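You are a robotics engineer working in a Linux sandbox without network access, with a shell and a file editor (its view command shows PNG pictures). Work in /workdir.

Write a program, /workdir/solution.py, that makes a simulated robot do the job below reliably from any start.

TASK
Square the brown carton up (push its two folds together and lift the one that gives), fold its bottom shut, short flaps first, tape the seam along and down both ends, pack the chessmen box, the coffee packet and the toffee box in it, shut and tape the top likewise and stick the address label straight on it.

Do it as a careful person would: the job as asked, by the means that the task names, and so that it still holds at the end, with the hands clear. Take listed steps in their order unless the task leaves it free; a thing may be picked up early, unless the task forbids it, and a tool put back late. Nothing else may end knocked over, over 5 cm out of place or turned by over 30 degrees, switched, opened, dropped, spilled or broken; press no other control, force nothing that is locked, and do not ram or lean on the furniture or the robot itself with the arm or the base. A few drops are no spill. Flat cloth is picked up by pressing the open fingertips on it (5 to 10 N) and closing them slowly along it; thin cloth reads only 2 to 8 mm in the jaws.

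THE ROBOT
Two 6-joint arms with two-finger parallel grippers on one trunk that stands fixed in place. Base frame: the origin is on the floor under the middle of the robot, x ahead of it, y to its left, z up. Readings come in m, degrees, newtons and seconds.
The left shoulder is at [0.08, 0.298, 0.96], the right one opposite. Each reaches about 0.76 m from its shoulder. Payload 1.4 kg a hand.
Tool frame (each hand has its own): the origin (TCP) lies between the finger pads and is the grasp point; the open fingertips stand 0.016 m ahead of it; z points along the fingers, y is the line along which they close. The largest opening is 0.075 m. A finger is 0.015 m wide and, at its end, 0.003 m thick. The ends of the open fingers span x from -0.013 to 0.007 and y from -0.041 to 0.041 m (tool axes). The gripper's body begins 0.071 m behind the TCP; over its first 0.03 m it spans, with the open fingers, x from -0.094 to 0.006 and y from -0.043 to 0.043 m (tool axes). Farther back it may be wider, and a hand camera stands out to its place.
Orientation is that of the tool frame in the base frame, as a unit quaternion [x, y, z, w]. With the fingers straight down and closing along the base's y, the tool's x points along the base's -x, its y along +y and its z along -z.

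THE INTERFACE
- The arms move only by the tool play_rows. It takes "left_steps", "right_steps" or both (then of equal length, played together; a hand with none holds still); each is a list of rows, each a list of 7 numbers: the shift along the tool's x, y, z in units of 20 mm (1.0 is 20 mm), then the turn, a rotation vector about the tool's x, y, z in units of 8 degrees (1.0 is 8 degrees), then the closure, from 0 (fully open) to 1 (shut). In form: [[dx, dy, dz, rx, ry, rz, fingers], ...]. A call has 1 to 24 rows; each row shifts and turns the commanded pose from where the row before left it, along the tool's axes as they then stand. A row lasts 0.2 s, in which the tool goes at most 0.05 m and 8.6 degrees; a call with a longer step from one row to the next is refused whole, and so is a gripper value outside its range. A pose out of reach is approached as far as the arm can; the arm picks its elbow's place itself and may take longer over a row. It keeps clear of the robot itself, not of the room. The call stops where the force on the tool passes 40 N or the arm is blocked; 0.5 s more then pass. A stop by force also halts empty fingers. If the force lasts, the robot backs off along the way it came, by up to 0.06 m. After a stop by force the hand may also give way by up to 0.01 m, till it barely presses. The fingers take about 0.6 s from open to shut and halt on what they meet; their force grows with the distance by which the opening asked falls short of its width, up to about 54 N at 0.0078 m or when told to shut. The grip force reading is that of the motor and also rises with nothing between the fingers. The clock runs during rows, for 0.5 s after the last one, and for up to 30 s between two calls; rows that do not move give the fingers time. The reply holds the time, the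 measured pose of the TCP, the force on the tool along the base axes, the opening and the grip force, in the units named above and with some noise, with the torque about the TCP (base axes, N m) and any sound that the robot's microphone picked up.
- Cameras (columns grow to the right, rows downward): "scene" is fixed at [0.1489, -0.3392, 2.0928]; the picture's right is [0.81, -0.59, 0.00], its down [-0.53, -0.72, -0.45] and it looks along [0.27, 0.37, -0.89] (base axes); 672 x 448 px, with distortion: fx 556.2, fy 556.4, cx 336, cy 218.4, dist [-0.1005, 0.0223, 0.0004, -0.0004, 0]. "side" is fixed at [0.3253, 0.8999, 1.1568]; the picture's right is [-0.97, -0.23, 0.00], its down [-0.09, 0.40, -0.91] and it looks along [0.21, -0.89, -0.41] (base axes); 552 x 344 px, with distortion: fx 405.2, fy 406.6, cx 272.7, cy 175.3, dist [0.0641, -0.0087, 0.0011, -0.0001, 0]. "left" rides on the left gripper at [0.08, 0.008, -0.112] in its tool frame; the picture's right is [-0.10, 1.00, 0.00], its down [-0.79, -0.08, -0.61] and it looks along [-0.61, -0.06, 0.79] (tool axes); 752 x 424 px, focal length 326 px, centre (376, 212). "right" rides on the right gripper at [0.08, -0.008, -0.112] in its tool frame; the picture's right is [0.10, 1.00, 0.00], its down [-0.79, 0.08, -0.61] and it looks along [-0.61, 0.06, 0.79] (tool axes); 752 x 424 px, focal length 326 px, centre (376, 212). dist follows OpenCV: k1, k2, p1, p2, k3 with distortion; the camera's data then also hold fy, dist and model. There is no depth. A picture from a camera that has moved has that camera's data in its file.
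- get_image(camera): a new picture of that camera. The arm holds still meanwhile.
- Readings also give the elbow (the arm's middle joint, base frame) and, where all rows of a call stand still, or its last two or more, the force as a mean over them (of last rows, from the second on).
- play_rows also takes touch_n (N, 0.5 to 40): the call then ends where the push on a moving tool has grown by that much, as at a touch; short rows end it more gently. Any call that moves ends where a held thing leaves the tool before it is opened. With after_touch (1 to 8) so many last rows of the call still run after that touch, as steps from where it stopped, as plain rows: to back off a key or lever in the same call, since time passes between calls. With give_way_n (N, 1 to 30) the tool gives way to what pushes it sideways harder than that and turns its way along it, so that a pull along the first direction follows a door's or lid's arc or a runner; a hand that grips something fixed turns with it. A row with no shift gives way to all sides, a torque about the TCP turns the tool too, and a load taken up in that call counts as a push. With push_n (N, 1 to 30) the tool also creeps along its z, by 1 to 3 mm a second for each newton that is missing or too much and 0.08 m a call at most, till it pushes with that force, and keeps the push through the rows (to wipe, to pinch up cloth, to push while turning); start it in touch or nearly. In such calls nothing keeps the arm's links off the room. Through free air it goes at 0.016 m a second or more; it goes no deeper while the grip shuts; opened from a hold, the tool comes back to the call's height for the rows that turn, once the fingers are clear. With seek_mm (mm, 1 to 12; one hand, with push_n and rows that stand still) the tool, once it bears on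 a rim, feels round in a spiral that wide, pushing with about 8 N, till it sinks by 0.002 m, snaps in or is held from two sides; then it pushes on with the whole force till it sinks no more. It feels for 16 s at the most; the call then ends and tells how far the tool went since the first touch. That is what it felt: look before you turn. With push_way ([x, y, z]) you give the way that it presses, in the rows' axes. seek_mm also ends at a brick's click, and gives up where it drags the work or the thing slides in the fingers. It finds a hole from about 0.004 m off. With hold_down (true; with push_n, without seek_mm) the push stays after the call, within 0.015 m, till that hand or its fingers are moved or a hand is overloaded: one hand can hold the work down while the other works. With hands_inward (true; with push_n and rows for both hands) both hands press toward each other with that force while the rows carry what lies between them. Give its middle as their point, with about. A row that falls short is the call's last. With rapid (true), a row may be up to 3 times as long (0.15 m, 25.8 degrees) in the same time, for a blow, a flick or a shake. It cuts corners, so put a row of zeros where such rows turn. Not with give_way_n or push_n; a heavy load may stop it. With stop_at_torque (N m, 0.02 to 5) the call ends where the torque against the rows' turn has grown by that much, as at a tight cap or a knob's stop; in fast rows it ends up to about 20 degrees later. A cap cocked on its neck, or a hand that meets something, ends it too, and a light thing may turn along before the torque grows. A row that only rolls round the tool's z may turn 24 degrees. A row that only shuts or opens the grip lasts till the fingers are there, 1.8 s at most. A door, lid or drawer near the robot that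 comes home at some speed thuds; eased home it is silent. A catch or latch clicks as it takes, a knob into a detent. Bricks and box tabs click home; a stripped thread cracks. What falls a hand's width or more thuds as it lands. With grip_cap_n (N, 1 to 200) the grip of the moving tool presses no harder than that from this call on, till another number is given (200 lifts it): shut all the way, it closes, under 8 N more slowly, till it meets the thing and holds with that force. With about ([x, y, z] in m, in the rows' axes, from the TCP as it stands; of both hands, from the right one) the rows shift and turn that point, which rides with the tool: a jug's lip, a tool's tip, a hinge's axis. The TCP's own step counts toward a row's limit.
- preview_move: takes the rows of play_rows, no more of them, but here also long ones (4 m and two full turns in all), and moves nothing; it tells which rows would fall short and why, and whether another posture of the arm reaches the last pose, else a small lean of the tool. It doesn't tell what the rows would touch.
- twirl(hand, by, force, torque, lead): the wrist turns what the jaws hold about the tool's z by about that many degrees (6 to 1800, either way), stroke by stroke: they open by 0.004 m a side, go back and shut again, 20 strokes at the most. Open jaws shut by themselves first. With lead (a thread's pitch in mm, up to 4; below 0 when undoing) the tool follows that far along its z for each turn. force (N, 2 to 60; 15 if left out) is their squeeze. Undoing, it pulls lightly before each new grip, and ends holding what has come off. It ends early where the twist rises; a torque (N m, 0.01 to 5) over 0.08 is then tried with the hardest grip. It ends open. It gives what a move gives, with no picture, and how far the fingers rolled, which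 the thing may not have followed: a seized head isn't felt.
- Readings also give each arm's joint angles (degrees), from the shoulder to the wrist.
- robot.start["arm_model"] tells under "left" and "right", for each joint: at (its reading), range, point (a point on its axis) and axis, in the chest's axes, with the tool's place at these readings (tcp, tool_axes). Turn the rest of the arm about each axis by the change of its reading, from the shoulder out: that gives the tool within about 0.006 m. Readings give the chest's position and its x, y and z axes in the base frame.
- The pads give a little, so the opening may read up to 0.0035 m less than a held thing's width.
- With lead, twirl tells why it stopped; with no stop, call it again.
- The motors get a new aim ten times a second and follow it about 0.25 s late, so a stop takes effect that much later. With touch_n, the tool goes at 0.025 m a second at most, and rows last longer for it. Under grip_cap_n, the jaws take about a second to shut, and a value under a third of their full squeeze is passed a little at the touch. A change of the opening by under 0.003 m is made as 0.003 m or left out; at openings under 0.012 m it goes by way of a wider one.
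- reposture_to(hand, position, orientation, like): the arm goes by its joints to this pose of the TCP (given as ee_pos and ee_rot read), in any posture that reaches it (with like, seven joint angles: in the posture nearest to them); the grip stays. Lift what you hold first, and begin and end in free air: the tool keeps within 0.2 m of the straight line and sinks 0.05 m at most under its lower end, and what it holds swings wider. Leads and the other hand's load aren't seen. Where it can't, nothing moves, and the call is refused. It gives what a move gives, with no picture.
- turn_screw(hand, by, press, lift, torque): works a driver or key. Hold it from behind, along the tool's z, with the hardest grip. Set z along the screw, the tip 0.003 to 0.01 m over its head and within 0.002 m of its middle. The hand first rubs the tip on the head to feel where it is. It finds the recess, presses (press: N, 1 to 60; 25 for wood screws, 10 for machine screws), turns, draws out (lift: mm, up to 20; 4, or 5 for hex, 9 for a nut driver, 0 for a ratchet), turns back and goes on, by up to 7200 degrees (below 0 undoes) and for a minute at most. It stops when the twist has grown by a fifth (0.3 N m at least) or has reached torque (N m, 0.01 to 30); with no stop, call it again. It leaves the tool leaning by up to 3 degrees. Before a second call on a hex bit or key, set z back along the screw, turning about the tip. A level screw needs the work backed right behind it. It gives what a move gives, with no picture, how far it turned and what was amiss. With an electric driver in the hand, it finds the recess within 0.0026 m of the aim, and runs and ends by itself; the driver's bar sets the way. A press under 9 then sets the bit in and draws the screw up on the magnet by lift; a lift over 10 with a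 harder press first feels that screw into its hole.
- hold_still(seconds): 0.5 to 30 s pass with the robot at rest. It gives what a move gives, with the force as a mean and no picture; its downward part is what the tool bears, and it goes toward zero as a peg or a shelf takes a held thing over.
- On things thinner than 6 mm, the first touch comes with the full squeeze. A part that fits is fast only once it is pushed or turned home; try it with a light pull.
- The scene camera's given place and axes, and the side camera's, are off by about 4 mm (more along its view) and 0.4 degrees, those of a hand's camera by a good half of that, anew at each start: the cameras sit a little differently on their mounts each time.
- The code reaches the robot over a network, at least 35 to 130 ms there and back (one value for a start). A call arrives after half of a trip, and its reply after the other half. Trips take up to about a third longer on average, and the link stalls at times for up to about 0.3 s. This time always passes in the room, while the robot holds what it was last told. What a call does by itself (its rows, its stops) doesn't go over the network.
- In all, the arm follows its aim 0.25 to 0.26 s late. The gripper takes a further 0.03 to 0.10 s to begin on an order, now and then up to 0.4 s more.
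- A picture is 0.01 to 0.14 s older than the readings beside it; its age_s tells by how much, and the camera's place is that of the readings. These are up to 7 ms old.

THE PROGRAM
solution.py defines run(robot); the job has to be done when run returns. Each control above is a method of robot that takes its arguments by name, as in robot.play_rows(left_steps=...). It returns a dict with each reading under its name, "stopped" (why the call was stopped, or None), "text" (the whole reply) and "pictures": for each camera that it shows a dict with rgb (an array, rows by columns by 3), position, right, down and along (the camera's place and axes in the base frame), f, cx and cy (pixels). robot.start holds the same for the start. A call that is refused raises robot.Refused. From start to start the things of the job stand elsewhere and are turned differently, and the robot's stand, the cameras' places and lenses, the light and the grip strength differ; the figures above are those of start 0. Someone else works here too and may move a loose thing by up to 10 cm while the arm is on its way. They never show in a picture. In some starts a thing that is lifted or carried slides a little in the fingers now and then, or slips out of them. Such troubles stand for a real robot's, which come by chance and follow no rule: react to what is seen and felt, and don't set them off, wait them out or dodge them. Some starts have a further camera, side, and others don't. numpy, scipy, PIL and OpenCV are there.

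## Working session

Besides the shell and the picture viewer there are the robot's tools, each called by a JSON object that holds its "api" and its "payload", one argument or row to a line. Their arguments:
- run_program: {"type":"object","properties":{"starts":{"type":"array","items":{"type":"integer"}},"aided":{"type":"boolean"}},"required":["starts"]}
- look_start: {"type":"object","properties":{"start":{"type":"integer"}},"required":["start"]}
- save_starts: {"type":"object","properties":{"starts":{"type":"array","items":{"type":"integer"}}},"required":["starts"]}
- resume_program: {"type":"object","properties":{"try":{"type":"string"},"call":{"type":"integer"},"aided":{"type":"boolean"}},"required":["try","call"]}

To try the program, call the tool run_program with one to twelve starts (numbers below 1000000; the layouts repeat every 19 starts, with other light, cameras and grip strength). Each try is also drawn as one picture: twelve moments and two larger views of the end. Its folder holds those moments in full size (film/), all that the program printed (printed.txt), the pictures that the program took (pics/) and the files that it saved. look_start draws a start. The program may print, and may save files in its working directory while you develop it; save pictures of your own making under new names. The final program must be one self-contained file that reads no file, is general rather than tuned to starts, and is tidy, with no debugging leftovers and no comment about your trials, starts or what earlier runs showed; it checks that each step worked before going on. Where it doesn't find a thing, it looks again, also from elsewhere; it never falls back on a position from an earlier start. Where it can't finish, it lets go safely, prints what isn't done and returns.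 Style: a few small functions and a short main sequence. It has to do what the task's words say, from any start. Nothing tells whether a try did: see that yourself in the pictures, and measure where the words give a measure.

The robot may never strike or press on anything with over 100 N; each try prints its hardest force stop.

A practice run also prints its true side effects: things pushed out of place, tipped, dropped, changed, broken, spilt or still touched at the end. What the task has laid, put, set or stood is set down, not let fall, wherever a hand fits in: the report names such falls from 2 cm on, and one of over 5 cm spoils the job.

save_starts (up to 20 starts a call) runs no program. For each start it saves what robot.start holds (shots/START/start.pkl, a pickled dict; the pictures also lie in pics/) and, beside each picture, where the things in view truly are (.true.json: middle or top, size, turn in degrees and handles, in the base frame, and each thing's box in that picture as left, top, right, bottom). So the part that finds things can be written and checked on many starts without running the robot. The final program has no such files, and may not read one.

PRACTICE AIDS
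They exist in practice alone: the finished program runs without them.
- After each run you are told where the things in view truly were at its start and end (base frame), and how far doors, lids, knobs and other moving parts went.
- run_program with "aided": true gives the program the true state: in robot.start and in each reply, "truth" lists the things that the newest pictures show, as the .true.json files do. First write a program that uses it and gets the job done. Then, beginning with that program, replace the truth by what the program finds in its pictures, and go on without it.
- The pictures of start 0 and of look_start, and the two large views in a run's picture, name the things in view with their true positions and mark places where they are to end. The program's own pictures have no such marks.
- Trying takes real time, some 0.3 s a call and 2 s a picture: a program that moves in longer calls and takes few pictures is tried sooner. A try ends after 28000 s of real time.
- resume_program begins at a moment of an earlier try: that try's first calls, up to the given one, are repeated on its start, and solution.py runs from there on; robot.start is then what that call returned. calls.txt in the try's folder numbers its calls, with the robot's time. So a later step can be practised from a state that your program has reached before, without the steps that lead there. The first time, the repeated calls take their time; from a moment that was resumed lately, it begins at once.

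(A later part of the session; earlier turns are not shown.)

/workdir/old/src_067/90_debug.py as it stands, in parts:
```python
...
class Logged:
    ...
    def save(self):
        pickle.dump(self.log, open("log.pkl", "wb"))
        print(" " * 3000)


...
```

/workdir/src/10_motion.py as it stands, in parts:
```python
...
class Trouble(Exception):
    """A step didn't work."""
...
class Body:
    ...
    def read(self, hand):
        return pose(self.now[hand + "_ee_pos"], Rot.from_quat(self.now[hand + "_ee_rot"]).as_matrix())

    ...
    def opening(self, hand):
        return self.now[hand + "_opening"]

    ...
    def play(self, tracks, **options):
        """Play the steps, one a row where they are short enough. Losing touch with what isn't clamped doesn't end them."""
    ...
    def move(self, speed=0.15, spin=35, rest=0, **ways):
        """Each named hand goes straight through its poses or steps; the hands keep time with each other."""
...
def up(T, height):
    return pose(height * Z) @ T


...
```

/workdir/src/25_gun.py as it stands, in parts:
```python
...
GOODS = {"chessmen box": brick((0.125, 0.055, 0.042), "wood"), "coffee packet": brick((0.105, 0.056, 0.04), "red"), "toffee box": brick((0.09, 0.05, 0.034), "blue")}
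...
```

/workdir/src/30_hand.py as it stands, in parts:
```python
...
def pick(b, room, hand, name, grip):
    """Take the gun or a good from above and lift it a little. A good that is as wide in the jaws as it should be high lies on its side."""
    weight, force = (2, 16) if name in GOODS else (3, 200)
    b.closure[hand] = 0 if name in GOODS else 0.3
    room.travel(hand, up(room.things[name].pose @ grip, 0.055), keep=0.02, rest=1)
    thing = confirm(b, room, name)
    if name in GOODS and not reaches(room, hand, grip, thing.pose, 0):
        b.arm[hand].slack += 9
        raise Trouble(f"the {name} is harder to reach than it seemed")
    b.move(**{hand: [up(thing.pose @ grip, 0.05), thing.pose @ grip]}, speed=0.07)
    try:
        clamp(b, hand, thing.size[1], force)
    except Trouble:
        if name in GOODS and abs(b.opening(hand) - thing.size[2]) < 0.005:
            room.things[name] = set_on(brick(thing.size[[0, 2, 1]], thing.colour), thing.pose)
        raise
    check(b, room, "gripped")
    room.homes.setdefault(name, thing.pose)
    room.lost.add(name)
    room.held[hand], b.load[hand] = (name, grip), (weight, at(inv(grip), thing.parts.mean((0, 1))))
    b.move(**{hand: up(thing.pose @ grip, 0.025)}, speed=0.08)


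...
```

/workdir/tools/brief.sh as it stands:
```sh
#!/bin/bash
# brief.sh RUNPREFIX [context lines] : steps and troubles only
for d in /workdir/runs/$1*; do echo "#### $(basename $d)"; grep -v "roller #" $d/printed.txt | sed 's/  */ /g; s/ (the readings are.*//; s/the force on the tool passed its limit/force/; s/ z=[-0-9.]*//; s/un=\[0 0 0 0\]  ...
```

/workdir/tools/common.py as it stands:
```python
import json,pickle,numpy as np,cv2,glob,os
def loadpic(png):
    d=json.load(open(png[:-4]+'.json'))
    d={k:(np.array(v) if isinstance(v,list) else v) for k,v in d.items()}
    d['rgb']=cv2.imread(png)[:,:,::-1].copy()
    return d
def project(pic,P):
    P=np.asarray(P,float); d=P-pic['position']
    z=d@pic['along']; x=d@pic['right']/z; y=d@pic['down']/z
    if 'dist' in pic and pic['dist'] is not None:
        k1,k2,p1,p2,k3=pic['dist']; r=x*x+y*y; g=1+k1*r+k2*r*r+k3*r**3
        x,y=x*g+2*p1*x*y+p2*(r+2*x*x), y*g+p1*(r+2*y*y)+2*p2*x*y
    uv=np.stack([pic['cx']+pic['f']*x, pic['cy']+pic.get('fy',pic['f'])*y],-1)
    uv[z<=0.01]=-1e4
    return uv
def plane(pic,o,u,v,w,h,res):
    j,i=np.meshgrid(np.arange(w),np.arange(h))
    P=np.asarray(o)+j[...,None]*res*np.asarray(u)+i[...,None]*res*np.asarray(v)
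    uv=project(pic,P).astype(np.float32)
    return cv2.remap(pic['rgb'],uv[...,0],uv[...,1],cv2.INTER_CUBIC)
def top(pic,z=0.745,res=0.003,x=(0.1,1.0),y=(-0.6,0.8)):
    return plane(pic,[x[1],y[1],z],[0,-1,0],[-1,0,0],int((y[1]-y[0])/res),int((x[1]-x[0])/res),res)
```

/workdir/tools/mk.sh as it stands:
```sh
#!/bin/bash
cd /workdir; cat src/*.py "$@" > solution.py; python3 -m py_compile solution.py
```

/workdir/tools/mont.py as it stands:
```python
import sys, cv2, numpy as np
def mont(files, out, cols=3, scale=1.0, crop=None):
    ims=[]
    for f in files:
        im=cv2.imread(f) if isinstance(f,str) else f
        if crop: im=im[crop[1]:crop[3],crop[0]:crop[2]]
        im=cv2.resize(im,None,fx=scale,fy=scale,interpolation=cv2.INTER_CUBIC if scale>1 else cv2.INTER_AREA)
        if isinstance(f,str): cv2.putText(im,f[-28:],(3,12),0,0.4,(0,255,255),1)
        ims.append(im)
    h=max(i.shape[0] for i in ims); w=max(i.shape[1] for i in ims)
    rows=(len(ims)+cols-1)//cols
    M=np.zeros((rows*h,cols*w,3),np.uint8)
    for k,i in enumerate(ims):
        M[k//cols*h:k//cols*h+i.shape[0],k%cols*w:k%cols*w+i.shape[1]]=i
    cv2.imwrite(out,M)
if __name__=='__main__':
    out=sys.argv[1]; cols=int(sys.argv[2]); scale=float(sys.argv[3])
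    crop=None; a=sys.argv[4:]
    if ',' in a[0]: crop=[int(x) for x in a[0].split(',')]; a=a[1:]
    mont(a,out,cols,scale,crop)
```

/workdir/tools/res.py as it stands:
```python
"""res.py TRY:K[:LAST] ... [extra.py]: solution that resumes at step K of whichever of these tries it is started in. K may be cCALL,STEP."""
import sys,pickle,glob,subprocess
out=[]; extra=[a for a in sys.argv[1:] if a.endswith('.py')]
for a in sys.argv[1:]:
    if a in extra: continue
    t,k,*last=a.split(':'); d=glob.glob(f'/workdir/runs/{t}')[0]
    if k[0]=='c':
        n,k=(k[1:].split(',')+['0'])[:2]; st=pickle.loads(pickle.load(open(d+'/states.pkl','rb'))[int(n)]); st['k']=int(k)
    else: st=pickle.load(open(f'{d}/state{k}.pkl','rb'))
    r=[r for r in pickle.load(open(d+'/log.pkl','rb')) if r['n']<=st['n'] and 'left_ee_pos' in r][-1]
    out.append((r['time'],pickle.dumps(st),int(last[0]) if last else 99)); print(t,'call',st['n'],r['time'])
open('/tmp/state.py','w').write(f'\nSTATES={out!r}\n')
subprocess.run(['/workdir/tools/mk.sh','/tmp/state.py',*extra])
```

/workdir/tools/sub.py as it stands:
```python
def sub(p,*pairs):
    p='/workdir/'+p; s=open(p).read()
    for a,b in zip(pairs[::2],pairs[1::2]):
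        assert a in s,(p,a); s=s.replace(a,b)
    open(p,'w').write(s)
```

```bash
cd /workdir && ls runs/116_start175 runs/117_start175 runs/118_start175 runs/119_start175 runs/11[6-9]_start175/pics | head -80 | tr '\n' ' '; echo; cat runs/116_start175/printed.txt | cut -c1-200 | head -30; sed -n 1,400p tools/env.py | head -90; grep -n "reposture\|hold_still" runs/115_start175/calls.txt | tail -5
```

```text
runs/116_start175: calls.txt film film.png pics printed.txt solution.py  runs/116_start175/pics: 515_left.json 515_left.png 516_side.json 516_side.png 517_scene.json 517_scene.png 518_right.json 518_right.png  runs/117_start175: calls.txt film film.png pics printed.txt solution.py  runs/117_start175/pics: 514_left.json 514_left.png 515_side.json 515_side.png 516_scene.json 516_scene.png 517_right.json 517_right.png  runs/118_start175: calls.txt film film.png pics printed.txt solution.py  runs/118_start175/pics: 521_left.json 521_left.png  runs/119_start175: calls.txt film film.png pics printed.txt solution.py  runs/119_start175/pics: 516_left.json 516_left.png 518_left.json 518_left.png 520_left.json 520_left.png 522_left.json 522_left.png 524_left.json 524_left.png 526_left.json 526_left.png 528_left.json 528_left.png 530_left.json 530_left.png 532_left.json 532_left.png 534_left.json 534_left.png 536_left.json 536_left.png 538_left.json 
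{'stopped': 'stopped in row 16 (left hand): the held thing left the tool; the commanded pose is now the measured one', 'time': 773.4, 'left_ee_pos': [0.3768, 0.2425, 1.038], 'left_ee_rot': [-0.405, 0.
time: 773.4
left_ee_pos: [0.3768, 0.2425, 1.038]
left_ee_rot: [-0.405, 0.909, 0.032, 0.089]
left_ft_force: [0.9, 0.4, 1.0]
left_torque: [0.01, 0.0, -0.06]
left_opening: 0.0329
left_gripper_force: 0.1
left_joint angles: [8.3, 11.7, 0.0, 77.2, 84.3, 98.6, 55.9]
left_elbow: [0.133, 0.2892, 1.218]
right_ee_pos: [0.3129, -0.2002, 1.0755]
right_ee_rot: [0.67, -0.66, -0.119, -0.319]
right_ft_force: [0.7, -0.1, 0.4]
right_torque: [-0.02, -0.02, -0.04]
right_opening: 0.075
right_gripper_force: 0.1
right_joint angles: [10.5, -17.8, 0.0, 102.0, 70.4, 58.2, -73.0]
right_elbow: [-0.0, -0.311, 1.2111]
left joints allow a turn about the tool's z of: [180.0, -60.0]
chest position: [0.0001, -0.0001, 0.96]
chest axes: [[1.0, 0.0, 0.0], [0.0, 1.0, 0.0], [0.0, 0.0, 1.0]]
stopped in row 16 (left hand): the held thing left the tool; the commanded pose is now the measured one
[{'name': 'coffee packet', 'centre': [0.311, 0.249, 0.775], 'size': [0.105, 0.056, 0.04], 'yaw': 49.0, 'tilt': 90, 'foot_top_z': [0.747, 0.803]}, {'name': 'brown carton front top flap', 'centre': [0.4
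[{'name': 'coffee packet', 'centre': [0.311, 0.249, 0.775], 'size': [0.105, 0.056, 0.04], 'yaw': 49.0, 'tilt': 90, 'foot_top_z': [0.747, 0.803]}, {'name': 'brown carton front top flap', 'centre': [0.4
[{'name': 'coffee packet', 'centre': [0.311, 0.249, 0.775], 'size': [0.105, 0.056, 0.04], 'yaw': 49.0, 'tilt': 90, 'foot_top_z': [0.747, 0.803]}, {'name': 'brown carton front top flap', 'centre': [0.4
[{'name': 'coffee packet', 'centre': [0.311, 0.249, 0.775], 'size': [0.105, 0.056, 0.04], 'yaw': 49.0, 'tilt': 90, 'foot_top_z': [0.747, 0.803]}, {'name': 'brown carton front top flap', 'centre': [0.4
import sys,glob; sys.path.insert(0,'/workdir/tools')
from common import *
from mont import mont
for f in sorted(glob.glob('/workdir/src/*.py')): exec(compile(open(f).read(),f,'exec'))
class Fake:
    Refused=ValueError
    def __init__(s,n): s.start=pickle.load(open(f'/workdir/shots/{n}/start.pkl','rb'))
def truth0(s):
    T={}
    for c in ['scene','left','right','side']:
        for t in json.load(open(f'/workdir/shots/{s}/pics/000_{c}.true.json'))['things']: T[t['name']]=t
    return T
def line(im,pic,P,col=(0,255,0),closed=True,s=1):
    P=np.array(P); 
    if closed: P=np.vstack([P,P[:1]])
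    for a,c in zip(P,P[1:]):
        uv=project(pic,np.linspace(a,c,12))
        for u,v in zip(uv,uv[1:]):
            if abs(u).max()<3000 and abs(v).max()<3000: cv2.line(im,tuple((((u+.5)*s-.5)*16).astype(int)),tuple((((v+.5)*s-.5)*16).astype(int)),col,1,cv2.LINE_AA,4)
def rect(t,z=None):
    T=pose(t['centre'],turn(Z,t['yaw'])); a,c,h=np.array(t['size'])/2
    return at(T,[[a,c,h],[-a,c,h],[-a,-c,h],[a,-c,h]])
def paint(view,boxes,col=(0,255,0),im=None,local=False):
    if im is None: im=np.clip(view.rgb[:,:,::-1]*(0.6+0.4*view.free[...,None]),0,255).astype(np.uint8).copy()
    B=boxes if local else view.local(boxes)
    w,n=outline(view,B,2)
    for u in view.pixels(w@B.reshape(-1,3)):
        if 0<=u[0]<im.shape[1]-1 and 0<=u[1]<im.shape[0]-1: im[int(round(u[1])),int(round(u[0]))]=col
    return im
def rd(r,h): return pose(r[h+'_ee_pos'],Rot.from_quat(r[h+'_ee_rot']).as_matrix())
def jq(r,h): return np.array(r[h+'_joint angles'])[[0,1,3,4,5,6]]
def vec(T): return np.r_[T[:3,3]*1000,np.degrees(Rot.from_matrix(T[:3,:3]).as_rotvec())]
def flat0(s):
    T=truth0(s)
    return true_carton(T)[0]
def runpics(run,cam=None):
    """Views of a run's own pictures, hand cameras corrected by begin()'s offsets."""
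    d=sorted(glob.glob(f'/workdir/runs/{run}*'))[0]; b=begin(Fake(16)); out=[]
    files=[f for f in sorted(glob.glob(d+'/pics/*.png'),key=lambda f:int(os.path.basename(f).split('_')[0])) if '/000_' not in f]
    L=pickle.load(open(d+'/log.pkl','rb')); files=files[-sum(r['name']=='get_image' for r in L):]
    for r in L:
        if 'left_ee_pos' in r: b.now=r
        if r['name']=='get_image':
            f=files.pop(0); p=loadpic(f); c=r['args']['camera']
            if c in HANDS:
                T=b.tool(c)@inv(b.read(c))@View(p).given; p.update(position=T[:3,3],right=T[:3,0],down=T[:3,1],along=T[:3,2])
            p.update(file=f,cam=c,now=b.now,truth={t['name']:t for t in r.get('truth') or []})
            if cam in(None,c): out.append(p)
    return out
def startviews(s):
    b=Body(Fake(s)); b.picture=lambda c:b.now['pictures'][c]
    return b,[View(b,c) for c in b.mount]
def paint(view,boxes,col=(0,255,0),im=None):
    if im is None: im=np.clip(170*view.rgb[:,:,::-1]*(1-0.5*view.hidden[...,None]*[1,1,0]),0,255).astype(np.uint8).copy()
    B=view.local(boxes); w,n=outline(view,B,2)
    for u in view.pixels(w@B.reshape(-1,3)):
        if 0<=u[0]<im.shape[1]-1 and 0<=u[1]<im.shape[0]-1: cv2.circle(im,(int(round(u[0])),int(round(u[1]))),1,col,-1)
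    return im
def sheet(ims,cols,w=500,f='/workdir/v/a.png'):
    ims=[cv2.resize(i,(w,int(w*i.shape[0]/i.shape[1])),interpolation=cv2.INTER_AREA) for i in ims]; h=max(i.shape[0] for i in ims)
    S=np.zeros((h*-(-len(ims)//cols),w*cols,3),np.uint8)
    for k,i in enumerate(ims): S[k//cols*h:k//cols*h+i.shape[0],k%cols*w:k%cols*w+w]=i
    cv2.imwrite(f,S)
def true_things(T):
    out={}
    for n,m in MODELS.items():
        t=T.get(dict(gun='red tape gun',label='address label').get(n,n))
        if n=='carton': P,a,f=true_carton(T); out[n]=Carton(P,a,*f)
        elif t: out[n]=m.moved(pose(t['centre'],turn(Z,t['yaw']+90*(n=='label')))@pose((-0.093,-0.017,0) if n=='gun' else (0,0,0)))
    return out
def err(a,t):
    D=a.pose[:3,:3]@t.pose[:3,:3].T; return np.r_[(a.pose-t.pose)[:3,3]*1000,(np.degrees(np.arctan2(D[1,0],D[0,0]))+90)%180-90]
def runviews(d,b=None):
    """Views of a whole run's pictures."""
    d='/workdir/runs/'+d; s=int(d.split('start')[1]); b=b or Body(Fake(s%19)); out=[]; T=truth0(s%19)
    files=sorted(glob.glob(d+'/pics/*.png'),key=lambda f:int(os.path.basename(f).split('_')[0]))
    L=pickle.load(open(d+'/log.pkl','rb')); files=files[-sum(r['name']=='get_image' for r in L):]
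    for r in L:
        if 'left_ee_pos' in r: b.now=r
        if r['name']=='get_image':
            f=files.pop(0); b.picture=lambda c:loadpic(f); out.append(View(b,r['args']['camera'])); out[-1].file=f
            T.update({t['name']:t for t in r.get('truth') or []})
    return b,out,T
def survey68(s):
    C=pickle.load(open('/workdir/v/cal68.pkl','rb'))[s]; b=Body(Fake(s))
    for h in HANDS: b.arm[h].offset,b.arm[h].shift=C[0][h]
    b.mount=C[1]; b,V,T=runviews(f'068_start{s}',b); return b,V,T,Carton(C[2],2)
def world(s):
    b=Body(Fake(s)); C=pickle.load(open('/workdir/v/cal68.pkl','rb'))[s]; room=Room(b)
    for h in HANDS: b.arm[h].adjust(C[0][h][0],np.r_[C[0][h][1],0,0,0])
178:178 339.9 s hold_still
225:225 399.7 s hold_still
232:232 425.5 s hold_still
470:470 777.0 s reposture_to
473:473 779.8 s reposture_to
```

```bash
cd /workdir && python3 - <<'E'
from PIL import Image
import glob
d='runs/115_start175/pics/'
fs=['730_right','731_left','734_scene','736_left','743_left','746_left','749_right','752_right','754_scene']
W=Image.new('RGB',(1500,850))
for i,f in enumerate(fs):
    im=Image.open(d+f+'.png'); im.thumbnail((500,283)); W.paste(im,(i%3*500,i//3*283))
W.save('v/a.png')
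E
ls exp | tail -20 | tr '\n' ' '
```

```text
gf.py gun.py l1.py l2.py l3.py lb.py marg.py noside.py old_handle.py probe170.py q1.py q2.py s1.py sq.py st.py t1.py t170.py t2.py tp.py tp2.py 
```

View /workdir/v/a.png

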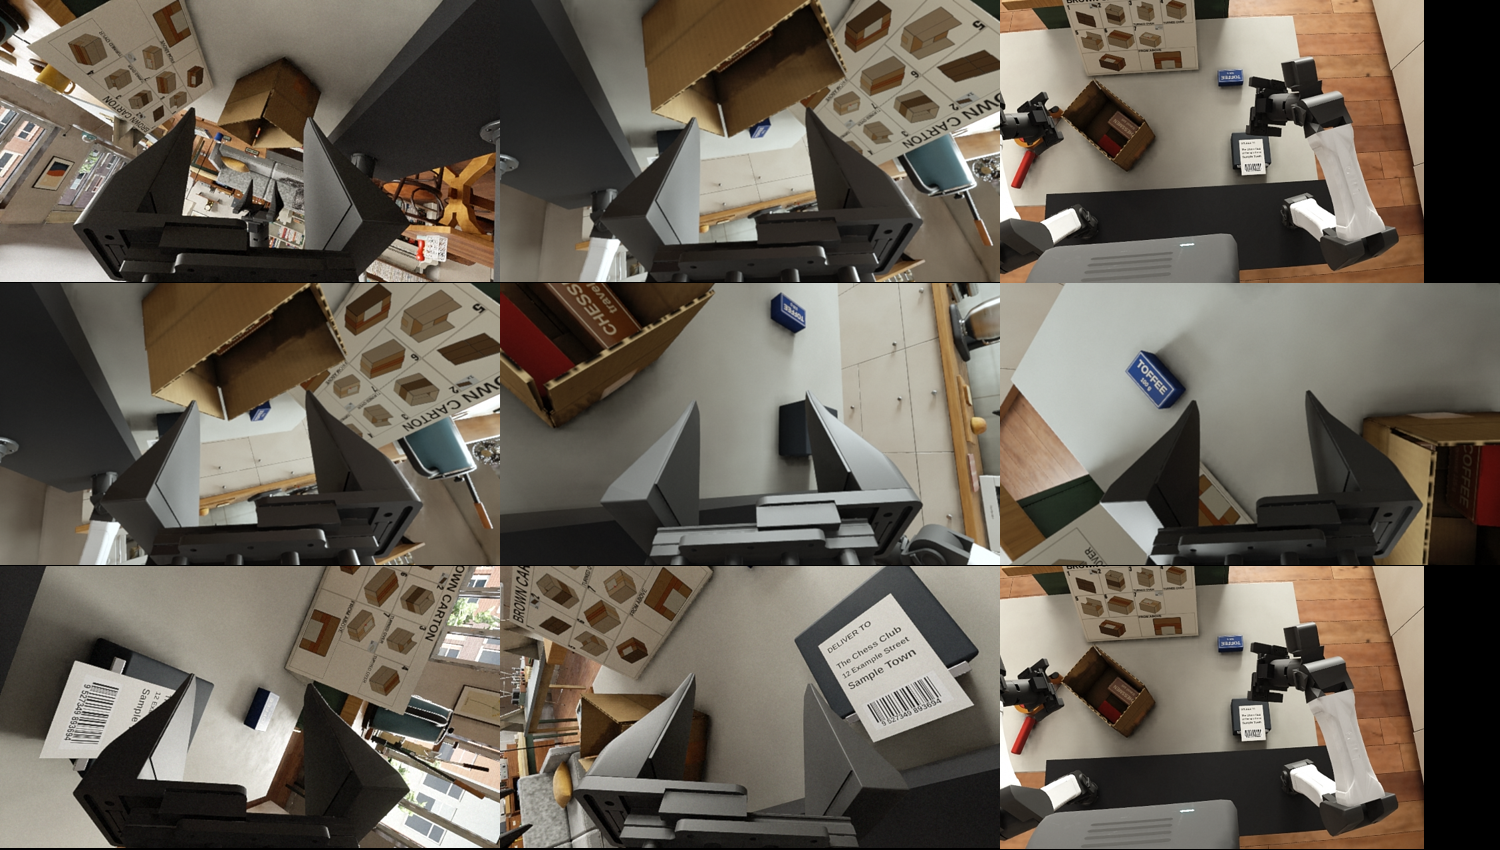

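```bash
cd /workdir && wc -l runs/11[6-9]_start175/solution.py; tail -45 runs/119_start175/solution.py | cut -c1-220; head -3 runs/119_start175/calls.txt; sed -n 455,472p runs/115_start175/calls.txt; cat exp/noside.py; cat tools/final.py
```

```text
   6 runs/116_start175/solution.py
   6 runs/117_start175/solution.py
   8 runs/118_start175/solution.py
  14 runs/119_start175/solution.py
  34 total
import numpy as np
from scipy.spatial.transform import Rotation as Rot
CAP = 16
def run(robot):
    R = Rot.from_quat(robot.start["left_ee_rot"]).inv()
    def go(d, n):
        r = robot.play_rows(left_steps=[[*map(float, R.apply(d) / n / 0.02), 0, 0, 0, 1]] * n, grip_cap_n=CAP)
        t = [(t["centre"], t["tilt"]) for t in robot.get_image(camera="left").get("truth", []) if "coffee" in t["name"]]
        print(r["left_ee_pos"], r["left_opening"], r["left_gripper_force"], r["stopped"], t)
    for _ in range(3):
        go(np.array([0, 0, 0.21]), 7)
        go(np.array([-0.05, 0.2, 0]), 7)
        go(np.array([0.05, -0.2, 0]), 7)
        go(np.array([0, 0, -0.21]), 7)
1 3.4 s play_rows
2 6.6 s play_rows
3 6.7 s get_image
455 754.3 s get_image
456 754.4 s get_image
457 757.3 s play_rows
458 762.6 s play_rows
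459 762.6 s get_image
460 763.0 s get_image
461 763.1 s get_image
462 763.2 s get_image
463 764.9 s play_rows
464 767.9 s play_rows
465 768.9 s play_rows
466 773.4 s play_rows
467 774.2 s play_rows
468 775.4 s play_rows
469 776.2 s play_rows
470 777.0 s reposture_to
471 778.0 s play_rows
472 779.0 s play_rows


_run = run


def run(robot):
    robot.start["pictures"].pop("side", None)
    _run(robot)
"""Builds the tidy solution.py from src/."""
import re,ast,collections
PARTS={'10_motion':'Geometry, kinematics and motion','15_room':'The room and ways through it','20_vision':'Fitting models to pictures','22_carton':'The carton','25_gun':'The other things','27_look':'Looking and finding',
'30_hand':'Picking, putting and dragging','35_square':'Squaring the carton','40_handle':'Moving and turning the carton','45_fold':'Folding the flaps','50_tape':'Taping','55_goods':'Packing','60_label':'The label','70_places':'Places for the work','80_main':'The job'}
out='''"""Square up a carton, tape its bottom, pack it, tape its top and label it.

The arms are first calibrated against their own pictures. Each step then begins with free hands and a fresh
look, checks itself by sight, touch or sound, and begins again if something went wrong.
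Lengths are in metres, angles in degrees, forces in newtons; poses are 4 x 4 matrices in the base frame.
"""

'''
for name,title in PARTS.items():
    s=''.join(l for l in open(f'/workdir/src/{name}.py') if not l.rstrip().endswith('# dbg') and not re.match(r' *(check|mark)\(',l)).strip('\n')+'\n'
    head=f'# ---- {title} ----\n\n'
    out+=s.replace('\nHANDS =','\n\n'+head+'HANDS =',1) if name=='10_motion' else '\n\n'+head+s
for a,b in (('def work(b, room, first=0, last=99):\n    for k, (text, step) in list(enumerate(STEPS))[first:last + 1]:','def run(robot):\n    b = Body(robot)\n    room = Room(b)\n    for k, (text, step) in enumerate(STEPS):'),
            ('\n\ndef run(robot):\n    b = Body(robot)\n    work(b, Room(b))\n','')):
    assert out.count(a)==1,a; out=out.replace(a,b)
open('/workdir/solution.py','w').write(out)
tree=ast.parse(out); words=collections.Counter(re.findall(r'\w+',out))
names={n.name for n in ast.walk(tree) if isinstance(n,(ast.FunctionDef,ast.ClassDef))}|{n.id for n in ast.walk(tree) if isinstance(n,ast.Name) and isinstance(n.ctx,ast.Store)}|{a.asname or a.name for n in ast.walk(tree) if isinstance(n,(ast.Import,ast.ImportFrom)) for a in n.names}|{n.attr for n in ast.walk(tree) if isinstance(n,ast.Attribute) and isinstance(n.ctx,ast.Store)}
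print('used once:',sorted(n for n in names if words[n]==1))
import builtins
known=names|set(dir(builtins))|{a.arg for a in ast.walk(tree) if isinstance(a,ast.arg)}|{h.name for h in ast.walk(tree) if isinstance(h,ast.ExceptHandler)}
print('undefined:',{n.id for n in ast.walk(tree) if isinstance(n,ast.Name)}-known, re.findall(r'room\.(?:ease|why)|self\.ease|truth',out))
for f in ast.walk(tree):
    if isinstance(f,ast.FunctionDef):
        N=[n for n in ast.walk(f) if isinstance(n,ast.Name)]; u=({n.id for n in N if isinstance(n.ctx,ast.Store)}|{a.arg for a in f.args.args})-{n.id for n in N if isinstance(n.ctx,ast.Load)}-{'_','self'}
        if u: print('unused in',f.name,u)
print(out.count('\n'),'lines; longest',max(map(len,out.split('\n'))),'; over 150:',sum(len(l)>150 for l in out.split('\n')),'; prints:',re.findall(r'print\(.{12}',out))
```

```bash
cd /workdir && for k in 116 117 118; do echo "--- $k"; cat runs/${k}_start175/solution.py | cut -c1-200; tail -8 runs/${k}_start175/calls.txt | tr '\n' ';'; echo; done; cut -c1-260 runs/117_start175/printed.txt | head; cut -c1-200 runs/118_start175/printed.txt; cut -c1-200 runs/119_start175/printed.txt; head -1 runs/119_start175/calls.txt; tail -32 runs/119_start175/calls.txt | head -12 | tr '\n' ';'
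```

```text
--- 116
def run(robot):
    print({k: v for k, v in robot.start.items() if k.startswith("left") or k in ("time", "stopped", "heard")})
    print(robot.start.get("text", "")[:1500])
    for c in ("left", "side", "scene", "right"):
        r = robot.get_image(camera=c)
        print([t for t in r.get("truth", []) if "coffee" in t["name"] or "front top" in t["name"]])
463 764.9 s play_rows;464 767.9 s play_rows;465 768.9 s play_rows;466 773.4 s play_rows;467 773.5 s get_image;468 773.6 s get_image;469 773.7 s get_image;470 773.8 s get_image;
--- 117
def run(robot):
    print({k: v for k, v in robot.start.items() if k.startswith("left") or k in ("time", "stopped", "heard")})
    print(robot.start.get("text", "")[:1500])
    for c in ("left", "side", "scene", "right"):
        r = robot.get_image(camera=c)
        print([t for t in r.get("truth", []) if "coffee" in t["name"] or "front top" in t["name"]])
462 763.2 s get_image;463 764.9 s play_rows;464 767.9 s play_rows;465 768.9 s play_rows;466 768.9 s get_image;467 769.0 s get_image;468 769.1 s get_image;469 769.2 s get_image;
--- 118
def run(robot):
    for cap in (16, 22, 28, 34):
        r = robot.play_rows(left_steps=[[0, 0, 0, 0, 0, 0, 1]] * 6, grip_cap_n=cap)
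        print(cap, r["left_opening"], r["left_gripper_force"], r.get("heard"))
    r = robot.play_rows(left_steps=[[0, 0, 0.25, 0, 0, 0, 1]] * 5)
    r = robot.play_rows(left_steps=[[0, 0, 0, 0, 0, 0, 0]] * 4 + [[0, 0, -1, 0, 0, 0, 0]] * 4)
    r = robot.get_image(camera="left")
    print([t for t in r.get("truth", []) if "coffee" in t["name"]])
465 768.9 s play_rows;466 770.6 s play_rows;467 772.4 s play_rows;468 774.2 s play_rows;469 776.0 s play_rows;470 777.6 s play_rows;471 780.0 s play_rows;472 780.1 s get_image;
{'stopped': None, 'time': 768.9, 'left_ee_pos': [0.428, -0.0401, 0.8049], 'left_ee_rot': [-0.487, 0.873, -0.014, -0.001], 'left_ft_force': [-2.6, 2.4, -1.9], 'left_torque': [0.03, -0.03, -0.02], 'left_opening': 0.0555, 'left_gripper_force': 9.6, 'left_joint an
time: 768.9
left_ee_pos: [0.428, -0.0401, 0.8049]
left_ee_rot: [-0.487, 0.873, -0.014, -0.001]
left_ft_force: [-2.6, 2.4, -1.9]
left_torque: [0.03, -0.03, -0.02]
left_opening: 0.0555
left_gripper_force: 9.6
left_joint angles: [37.5, 57.6, 0.0, 59.2, 61.8, 89.2, 95.8]
left_elbow: [0.253, 0.1522, 1.101]
16 0.0555 10.1 None
22 0.0552 17.6 None
28 0.0549 27.8 None
34 0.0549 34.7 None
[{'name': 'coffee packet', 'centre': [0.418, -0.057, 0.76], 'size': [0.105, 0.056, 0.04], 'yaw': 61.0, 'tilt': 0, 'foot_top_z': [0.74, 0.78]}]
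[0.4266, -0.0377, 0.9302] 0.0555 9.8 None [([0.416, -0.056, 0.911], 0)]
[0.3777, 0.159, 0.9242] 0.0555 10.1 None [([0.365, 0.137, 0.908], 1)]
[0.4263, -0.0383, 0.926] 0.0555 10.0 None [([0.415, -0.057, 0.908], 0)]
[0.428, -0.0465, 0.7587] 0.0555 9.6 stopped in row 7 (left hand): the force on the tool passed its limit at 45 N (the readings are from after the stop); the commanded pose is now the measured one [([0
[0.4265, -0.0407, 0.9286] 0.0555 9.6 None [([0.416, -0.059, 0.93], 1)]
[0.3786, 0.1586, 0.9255] 0.0555 9.9 None [([0.367, 0.139, 0.929], 1)]
[0.4265, -0.0402, 0.932] 0.0555 9.9 None [([0.415, -0.059, 0.933], 1)]
[0.4258, -0.043, 0.7569] 0.0555 17.3 stopped in row 7 (left hand): the force on the tool passed its limit at 41 N (the readings are from after the stop); the commanded pose is now the measured one [([
[0.4272, -0.036, 0.9228] 0.0552 16.8 None [([0.415, -0.055, 0.923], 1)]
[0.3814, 0.1648, 0.9222] 0.0552 16.0 None [([0.369, 0.144, 0.926], 0)]
[0.4283, -0.037, 0.9244] 0.0552 16.4 None [([0.416, -0.056, 0.926], 0)]
[0.4212, -0.0405, 0.7576] 0.0552 15.9 stopped in row 7 (left hand): the force on the tool passed its limit at 47 N (the readings are from after the stop); the commanded pose is now the measured one [(
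1 3.4 s play_rows
458 762.6 s play_rows;459 762.6 s get_image;460 763.0 s get_image;461 763.1 s get_image;462 763.2 s get_image;463 764.9 s play_rows;464 767.9 s play_rows;465 768.9 s play_rows;466 770.4 s play_rows;467 770.5 s get_image;468 772.5 s play_rows;469 772.6 s get_image;
```

```bash
cd /workdir && cat src/60_label.py; for r in 109 110 115; do tools/brief.sh $r 0 12 | cut -c1-110; done | grep -v "^####" | sed 's/row [0-9]*/row N/; s/^ *[0-9]* Trouble/Trouble/; s/at [0-9]* N.*//' | sort | uniq -c | sort -rn
```

```text
STRIP = 0.0285
STUCK, HINGE = pose((0, -0.025, TOP)), np.array([-STRIP, -0.038, 0])


def pinch(azimuth):
    """The right hand's pose in the label's frame, with the jaws on a corner of its free end."""
    return tip(HINGE - 0.011 * X, turn(Z, azimuth) @ aim(X, Y), (-0.018, 0, 0))


PINCHES = [pinch(azimuth) for azimuth in (50, 55, 45, 60, 65, 70)]


def peeling(bend):
    """Poses of the label's bent-up end as it rises about the other end, and last above that."""
    arc = [tip(HINGE + 3 * STRIP * (X - turn(Y, slope) @ X), turn(Y, bend), HINGE) for slope in np.linspace(14, bend + 12, 4)]
    return arc + [up(arc[-1], 0.035)]


def taking(bend):
    """Likewise, but first as the fingers come under that end and bend it up."""
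    bent = tip(HINGE, turn(Y, bend), HINGE)
    return [up(bent, 0.0004 * (15 - bend)), bent, *peeling(bend)[1:]]


def easiest(room, grip, T, way, least):
    """This way of the label's end over the pose T, with the bend that suits the hand best; or None."""
    bends, gap = ((30, 22, 38, 46), 0.048) if way is taking else ((40, 32, 48, 25), 0.005)
    options = [({"right": [back(T @ way(bend)[0] @ grip, 0.035), *(T @ way(bend) @ grip)]}, 0.1 * k, way(bend)) for k, bend in enumerate(bends)]
    return room.choose(options, ("label", "feeder"), gap, least=least)


def wiper(place, azimuth, x, y=0.0, z=0.0):
    """The left hand's pose with a fingertip on the label."""
    return place @ tip((x, y, z), leaning(azimuth, 50), (0.007, 0, TIP))


def label_plan(room, least, held=None):
    """How the right hand takes the label (unless it is held) and lays it, and from where the left one wipes it; or None."""
    place = room.things["carton"].pose @ STUCK
    wipes = [({"left": [wiper(place, a, *p) for p in ((0.04, 0.08, 0.03), (0.05,), (-0.05,))]}, abs(a + 92) / 400, a) for a in range(-130, -39, 10)]
    wiping = room.choose(wipes, ("label", "fingers"), 0.03, least=least)
    for grip in held[1:] if held else PINCHES:
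        if wiping and (lay := easiest(room, grip, place, peeling, least)) and (take := held or easiest(room, grip, room.things["label"].pose, taking, least)):
            return SimpleNamespace(grip=grip, take=take, lay=lay[::-1], wiping=wiping)
    return None


def turn_feeder(b, room, distance):
    """Push the feeder's right corner away from the trunk, which turns the label toward the right hand."""
    def way(R):
        spots = (-0.043, -0.054, 0.03), (-0.043, -0.054, -0.019), (distance - 0.038, -0.053, -0.019)
        return [room.things["label"].pose @ tip(p, R) for p in spots]

    axes = [turn(Y, lean) @ turn(X, tilt) @ turn(Z, roll) @ DOWN for lean, tilt, roll in product((5, 10, 15, 20), (10, 20, 30), (-85, -70, -55, -40, 90, 110))]
    R, = require(room.choose([({"right": way(R)}, -R[0, 2], [R]) for R in axes], ("label", "feeder"), 0), "the feeder is out of reach")
    print("push feeder", round(distance, 3), room.ease, Rot.from_matrix(R @ DOWN.T).as_euler("YXZ", degrees=True).round())  # dbg
    b.grip("right", 1, 4, grip_cap_n=200)
    room.travel("right", way(R)[0], keep=0.015, rest=1)
    ahead = confirm(b, room, "label").pose[:3, 0]
    above, before, beyond = way(R)
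    b.move(right=[above, before, Step(beyond, 12 * ahead - 3 * Z)], speed=0.04)
    check(b, room, "pushed")
    b.move(right=[before, up(above, 0.03)], speed=0.06)
    rest(b, room, "right")
    find(b, room, "label")


def ready_feeder(b, room):
    """Turn the feeder a little, if need be, so that the right hand has room to take the label."""
    middle = pose(FEEDER.mean(0))
    home = room.homes.setdefault("feeder", room.things["label"].pose @ middle)
    for _ in range(12):
        leeway = 1 - max(np.divide(apart(home, room.things["label"].pose @ middle), (0.043, 26)))
        if leeway < 0.1 or label_plan(room, 0.3) or easiest(room, PINCHES[0], room.things["label"].pose, taking, 0.5):
            break
        turn_feeder(b, room, min(0.02, 0.04 * leeway))


def ready_carton(b, room):
    """Slide the carton, if need be, until the label can be laid on it; returns the plan for that."""
    def suits(carton, least):
        return room.spare(carton, ("carton",), 0.05) > 0.015 and label_plan(room.besides(carton=carton), least, room.held.get("right"))

    for _ in range(5):
        if plan := label_plan(room.besides(), 0.15, room.held.get("right")):
            return plan
        room.travel("right", REST["right"])
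        carton = room.things["carton"]
        places = sorted((up(T, carton.pose[2, 3]) for T in grid(range(36, 47, 2), range(7, 26, 3), range(20, 51, 10))), key=partial(effort, carton.pose))
        goals = (c for least in (0.8, 0.5, 0.2) for c in map(carton.moved, places) if suits(c, least))
        slide(b, room, require(next(goals, None), "there is no room to stick the label on").pose, 10)
    raise Trouble("the carton doesn't slide")


def take_label(b, room, plan):
    b.closure["right"] = 0.36
    room.travel("right", back(room.things["label"].pose @ plan.take[0] @ plan.grip, 0.035), keep=0.015, rest=2)
    way = list(confirm(b, room, "label").pose @ plan.take @ plan.grip)
    b.move(right=[back(way[0], 0.03), *way[:2]], speed=0.03, rest=1)
    check(b, room, "under")
    b.grip("right", 1, 4, grip_cap_n=200)
    check(b, room, "pinched")
    room.held["right"] = ("label", plan.grip)
    b.move(right=way[2:], speed=0.05)


def hanging(T, droop):
    """The label as strips that hang from its near end; T is its pose if it were flat."""
    T, strips = T @ pose(-2 * STRIP * X), []
    for share in (0, 1, 0.45, 0.1):
        T = T @ spun(Y, share * droop)
        strips.append(at(T, block((0, STRIP), (-0.038, 0.038), (0, 0.0003))))
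        T = T @ pose(STRIP * X)
    return np.array(strips)


def seen_pinch(b, room, views):
    """The grip in which the pictures show the label."""
    grip = room.held["right"][1]
    x, met = fit(views, [v.score("bright") for v in views], lambda x: [v.local(hanging(b.tool("right") @ nudge(x) @ inv(grip), 9 + x[6])) for v in views],
                 np.array([0.006, 0.004, 0.006, 4, 12, 4, 10]), (0.03, 0.02, 0.012, 0.008, 0.006, 0.003, 0.003))
    print("   hangs", round(met, 2), (x * [1e3, 1e3, 1e3, 1, 1, 1, 1]).round(1))  # dbg
    if met <= 0.45 and locate(room, "label", look(b), [room.things["label"]]):
        let_go(b, room, "right", 0.03)
    require(met > 0.45, "the label isn't in the fingers")
    return grip @ inv(nudge(x[:6] * [1, 1, 1, 0, 1, 0]))


def lay_label(b, room, plan):
    """Look at the label in the hand and lay it on the carton, far end first."""
    hover = room.things["carton"].pose @ STUCK @ plan.lay[0]
    room.travel("right", hover @ plan.grip, keep=0.04)
    b.closure["left"] = 0
    sights = [(viewpoint(at(hover, -0.02 * Z), -azimuth, slant, 0.34, roll), slant / 100 - azimuth / 100)
              for azimuth, slant, roll in product(range(30, 111, 20), (30, 40, 48, 56), range(-60, 61, 30))]
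    room.travel("left", require(room.choose([({"left": [T, back(T, -0.015)]}, cost, [T]) for T, cost in sights], (), 0.075), "the label can't be looked at")[0], rest=2)
    print("   sight", room.ease)  # dbg
    views = look(b)
    grip, place = seen_pinch(b, room, [v for v in views if v.camera != "right"]), confirm(b, room, "carton", views).pose @ STUCK
    b.closure["left"] = 0.6
    room.travel("left", wiper(place, plan.wiping, 0.04, 0.1, 0.03))
    b.move(right=list(place @ plan.lay @ grip), speed=0.04)
    check(b, room, "laid")


def wipe_label(b, room, plan):
    """Hold the label down with the left fingertips while the right hand lets go, and wipe it flat."""
    finger = partial(wiper, room.things["carton"].pose @ STUCK, plan.wiping)
    b.move(left=[finger(0.04, 0.022, 0.03), finger(0.04, 0.022), Step(finger(0.04, 0.022), -8 * Z)], speed=0.06, rest=2)
    let_go(b, room, "right", 0.014)
    del room.things["label"]
    b.move(right=back(b.goal["right"].T, 0.04), speed=0.02)
    check(b, room, "out")
    rest(b, room, "right")
    dabs = [step for x in (0.014, -0.014, -0.043, 0.048) for step in (finger(x, z=0.015), finger(x), Step(finger(x), -8 * Z), finger(x, z=0.012))]
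    b.move(left=[finger(0.04, 0.022, 0.012), *dabs[:-1], Step(finger(-0.05), -7 * Z), finger(-0.05), finger(-0.05, z=0.03)], speed=0.04)
    rest(b, room, "left")
    check(b, room, "wiped")


def address(b, room):
    """Stick the label on, and see that it is straight."""
    if "label" in room.things:
        if not room.held:
            ready_feeder(b, room)
            take_label(b, room, ready_carton(b, room))
        plan = ready_carton(b, room)
        lay_label(b, room, plan)
        wipe_label(b, room, plan)
    place, views = MODELS["label"].moved(find(b, room, "carton").pose @ STUCK), look(b)
    met, label = refine(views, [v.score("white") for v in views], place, place.spread())
    report(room, "label", label, met, 0)  # dbg
    print("   label off", np.round(apart(label.pose, place.pose), 3))  # dbg
    require(met > 0.5 and apart(label.pose, place.pose)[1] < 8, "the label isn't straight on the carton")
      5 Trouble: stopped in row N (right hand): the held thing left the tool; the commanded pose is now the measured o
      5 Trouble: stopped in row N (left hand): force 
      5 Trouble: a pose is out of reach
      4 Trouble: stopped in row N (right hand): force 
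      3 Trouble: the long flap catches on a short one
      3 Trouble: the chessmen box has moved
      2 Trouble: the toffee box has moved
      2 Trouble: the coffee packet isn't found
      2 Trouble: the coffee packet has moved
      2 Trouble: stopped in row N (left hand): the held thing left the tool; the commanded pose is now the measured on
      2 Not done: pack the coffee packet; pack the toffee box; shut and tape the top; stick the label on; put the tape
      1 Trouble: the left hand has no proper grip
      1 Trouble: the fingertips miss the folds
      1 Trouble: the coffee packet is out of sight
      1 Trouble: the chessmen box is out of sight
      1 Trouble: the chessmen box is harder to reach than it seemed
      1 Trouble: stopped in row N (right hand): the arm was blocked (hand on something outside); the commanded pose i
      1 Trouble: stopped in row N (left hand): the held thing left the tool; the commanded pose is now the measured o
      1 Trouble: a fingertip slips off its fold
      1 Not done: shut and tape the top; stick the label on; put the tape gun back
```

```bash
cd /workdir && cat > /tmp/hard.py <<'E'

_clamp = clamp


def clamp(b, hand, width, force=200):
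    _clamp(b, hand, width, 45 if force < 50 else force)
    print("   grip", round(width, 3), b.now[hand + "_gripper_force"], b.opening(hand))
E
python3 tools/res.py 111_start170:8:10 /tmp/hard.py
```

```text
111_start170 call 328 588.2
```

{"api": "resume_program", "payload": {
  "try": "111_start170",
  "call": 328,
  "aided": true
}}

```text
start 170: the program ran to its end; ended at 805 s after 180 calls; force stops 0; side effects: none; picture: runs/120_start170/film.png
truly, at the start (base frame, m): brown carton middle [0.437, 0.249, 0.742], turned -103.0 degrees; chessmen box middle [0.671, 0.142, 0.761], turned 169.0 degrees; brown carton inside top [0.393, 0.259, 0.818], turned -103.0 degrees; coffee packet middle [0.688, -0.078, 0.76], turned 83.0 degrees; toffee box middle [0.59, -0.15, 0.757], turned -128.0 degrees; address label middle [0.387, -0.135, 0.815], turned -58.0 degrees; brown carton front bottom flap middle [0.35, 0.269, 0.742], turned to 0.0 degrees (shut 90.0, open 0.0); brown carton left bottom flap middle [0.362, 0.302, 0.748], turned to 0.0 degrees (shut 90.0, open 0.0); brown carton back bottom flap middle [0.316, 0.123, 0.751], turned to 0.0 degrees (shut 90.0, open 0.0); brown carton left wall middle [0.445, 0.283, 0.748], turned to 2.0 degrees (shut 90.0, open 0.0); brown carton right bottom flap middle [0.312, 0.087, 0.744], turned to -0.0 degrees (shut 90.0, open 0.0); brown carton back wall middle [0.403, 0.103, 0.751], turned to 178.0 degrees (shut 90.0, open 0.0); brown carton right wall middle [0.395, 0.068, 0.744], turned to 2.0 degrees (shut 90.0, open 0.0); brown carton left top flap middle [0.527, 0.264, 0.748], turned to 0.0 degrees (shut 90.0, open 0.0); brown carton front top flap middle [0.523, 0.229, 0.742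], turned to 0.0 degrees (shut 90.0, open 0.0); brown carton back top flap middle [0.489, 0.083, 0.751], turned to 0.0 degrees (shut 90.0, open 0.0)
truly, at the end (base frame, m): brown carton middle [0.441, 0.2, 0.792], turned -131.0 degrees; chessmen box middle [0.398, 0.201, 0.768], turned 46.0 degrees; coffee packet middle [0.346, 0.247, 0.767], turned 47.0 degrees; toffee box middle [0.362, 0.224, 0.806], turned 50.0 degrees; address label middle [0.387, -0.135, 0.815], turned -58.0 degrees; brown carton back top flap middle [0.319, 0.296, 0.881], turned to -1.5 degrees (shut 90.0, open 0.0); brown carton front top flap middle [0.44, 0.201, 0.881], turned to 1.4 degrees (shut 90.0, open 0.0); brown carton right top flap middle [0.308, 0.163, 0.877], turned to -0.0 degrees (shut 90.0, open 0.0); brown carton left top flap middle [0.453, 0.332, 0.877], turned to 1.2 degrees (shut 90.0, open 0.0); brown carton back wall middle [0.32, 0.295, 0.792], turned to 92.6 degrees (shut 90.0, open 0.0); brown carton right wall middle [0.307, 0.163, 0.792], turned to 87.4 degrees (shut 90.0, open 0.0); brown carton left wall middle [0.453, 0.333, 0.792], turned to 87.4 degrees (shut 90.0, open 0.0); brown carton back bottom flap middle [0.349, 0.27, 0.742], turned to 90.2 degrees (shut 90.0, open 0.0); brown carton left bottom flap middle [0.43, 0.303, 0.746], turned to 89.9 degrees (shut 90.0, open 0.0); label feeder middle [0.409, -0.121, 0.777], turned -58.0 degrees
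truly, parts that move: brown carton front bottom flap turns from 90 (shut) to 0 (open) degrees: 0 at the start, -1 to 90.4 on the way, 90.2 at the end; brown carton left bottom flap turns from 90 (shut) to 0 (open) degrees: 0 at the start, 0 to 150.5 on the way, 89.9 at the end; brown carton back bottom flap turns from 90 (shut) to 0 (open) degrees: 0 at the start, -11.7 to 90.3 on the way, 90.2 at the end; brown carton left wall turns from 90 (shut) to 0 (open) degrees: 2 at the start, 2 to 135 on the way, 87.4 at the end; brown carton right bottom flap turns from 90 (shut) to 0 (open) degrees: -0 at the start, -0 to 97.7 on the way, 89.9 at the end; brown carton back wall turns from 90 (shut) to 0 (open) degrees: 178 at the start, 45 to 178 on the way, 92.6 at the end; brown carton right wall turns from 90 (shut) to 0 (open) degrees: 2 at the start, 2 to 135 on the way, 87.4 at the end; brown carton left top flap turns from 90 (shut) to 0 (open) degrees: 0 at the start, 0 to 3.3 on the way, 1.2 at the end
```

```bash
cd /workdir && grep "grip \|Trouble\|^==" runs/120_start170/printed.txt | cut -c1-140; diff -r src old/src_115 && echo src_same
```

```text
== 8 pack the chessmen box #328 t=589 cpu=1
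   grip 0.004 59.9 0.0025
   grip 0.055 40.7 0.0546
   grip 0.055 41.7 0.0548
== 9 pack the coffee packet #386 t=662 cpu=5
Trouble: the coffee packet is harder to reach than it seemed
   grip 0.056 38.1 0.0575
   grip 0.056 40.2 0.0546
== 10 pack the toffee box #466 t=753 cpu=12
   grip 0.05 33.4 0.0468
   grip 0.05 35.8 0.0462
src_same
```

```bash
cd /workdir && python3 - <<'E'
exec(open('tools/sub.py').read())
sub('src/30_hand.py','(2, 16) if name in GOODS','(2, 25) if name in GOODS')
E
cat > exp/drop.py <<'E'

_pick = pick
DROPS = {"chessmen box": 1}


def pick(b, room, hand, name, grip):
    _pick(b, room, hand, name, grip)
    if DROPS.get(name):
        DROPS[name] -= 1
        b.move(**{hand: up(b.goal[hand].T, 0.045)}, speed=0.08)
        b.closure[hand] = 0
        b.play({hand: [b.goal[hand]] * 4})
        b.clamped[hand] = 0
        print("dropped", name, b.heard[-20:])
        raise Trouble("test drop")
E
python3 tools/res.py 111_start170:8:8 exp/drop.py
```

```text
111_start170 call 328 588.2
```

{"api": "resume_program", "payload": {
  "try": "111_start170",
  "call": 328,
  "aided": true
}}

```text
start 170: the program ran to its end; ended at 684 s after 76 calls; force stops 0; side effects: none; picture: runs/121_start170/film.png
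truly, at the start (base frame, m): brown carton middle [0.437, 0.249, 0.742], turned -103.0 degrees; chessmen box middle [0.671, 0.142, 0.761], turned 169.0 degrees; brown carton inside top [0.393, 0.259, 0.818], turned -103.0 degrees; coffee packet middle [0.688, -0.078, 0.76], turned 83.0 degrees; toffee box middle [0.59, -0.15, 0.757], turned -128.0 degrees; address label middle [0.387, -0.135, 0.815], turned -58.0 degrees; brown carton front bottom flap middle [0.35, 0.269, 0.742], turned to 0.0 degrees (shut 90.0, open 0.0); brown carton left bottom flap middle [0.362, 0.302, 0.748], turned to 0.0 degrees (shut 90.0, open 0.0); brown carton back bottom flap middle [0.316, 0.123, 0.751], turned to 0.0 degrees (shut 90.0, open 0.0); brown carton left wall middle [0.445, 0.283, 0.748], turned to 2.0 degrees (shut 90.0, open 0.0); brown carton right bottom flap middle [0.312, 0.087, 0.744], turned to -0.0 degrees (shut 90.0, open 0.0); brown carton back wall middle [0.403, 0.103, 0.751], turned to 178.0 degrees (shut 90.0, open 0.0); brown carton right wall middle [0.395, 0.068, 0.744], turned to 2.0 degrees (shut 90.0, open 0.0); brown carton left top flap middle [0.527, 0.264, 0.748], turned to 0.0 degrees (shut 90.0, open 0.0); brown carton front top flap middle [0.523, 0.229, 0.742], turned to 0.0 degrees (shut 90.0, open 0.0); brown carton back top flap middle [0.489, 0.083, 0.751], turned to 0.0 degrees (shut 90.0, open 0.0)
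truly, at the end (base frame, m): brown carton middle [0.444, 0.194, 0.792], turned -132.0 degrees; chessmen box middle [0.394, 0.203, 0.768], turned 48.0 degrees; brown carton inside top [0.387, 0.245, 0.748], turned -132.0 degrees; coffee packet middle [0.688, -0.078, 0.76], turned 83.0 degrees; toffee box middle [0.59, -0.15, 0.757], turned -128.0 degrees; address label middle [0.387, -0.135, 0.815], turned -58.0 degrees; brown carton back top flap middle [0.326, 0.29, 0.881], turned to 1.2 degrees (shut 90.0, open 0.0); brown carton front top flap middle [0.444, 0.194, 0.881], turned to 1.3 degrees (shut 90.0, open 0.0); brown carton left top flap middle [0.459, 0.325, 0.877], turned to 1.2 degrees (shut 90.0, open 0.0); brown carton right top flap middle [0.31, 0.159, 0.877], turned to -0.0 degrees (shut 90.0, open 0.0); brown carton back wall middle [0.325, 0.291, 0.792], turned to 92.6 degrees (shut 90.0, open 0.0); brown carton left wall middle [0.459, 0.326, 0.792], turned to 87.4 degrees (shut 90.0, open 0.0); brown carton right wall middle [0.31, 0.159, 0.792], turned to 87.4 degrees (shut 90.0, open 0.0); brown carton back bottom flap middle [0.354, 0.266, 0.742], turned to 90.2 degrees (shut 90.0, open 0.0); brown carton front bottom flap middle [0.416, 0.219, 0.742], turned to 90.2 degrees (shut 90.0, open 0.0); brown carton left bottom flap middle [0.435, 0.296, 0.746], turned to 89.9 degrees (shut 90.0, open 0.0)
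truly, parts that move: brown carton front bottom flap turns from 90 (shut) to 0 (open) degrees: 0 at the start, 0 to 90.3 on the way, 90.2 at the end; brown carton left bottom flap turns from 90 (shut) to 0 (open) degrees: 0 at the start, 0 to 90 on the way, 89.9 at the end; brown carton back bottom flap turns from 90 (shut) to 0 (open) degrees: 0 at the start, 0 to 90.3 on the way, 90.2 at the end; brown carton left wall turns from 90 (shut) to 0 (open) degrees: 2 at the start, 2 to 87.4 on the way, 87.4 at the end; brown carton right bottom flap turns from 90 (shut) to 0 (open) degrees: -0 at the start, -0 to 89.9 on the way, 89.9 at the end; brown carton back wall turns from 90 (shut) to 0 (open) degrees: 178 at the start, 92.6 to 178 on the way, 92.6 at the end; brown carton right wall turns from 90 (shut) to 0 (open) degrees: 2 at the start, 2 to 87.4 on the way, 87.4 at the end; brown carton left top flap turns from 90 (shut) to 0 (open) degrees: 0 at the start, 0 to 1.2 on the way, 1.2 at the end
```

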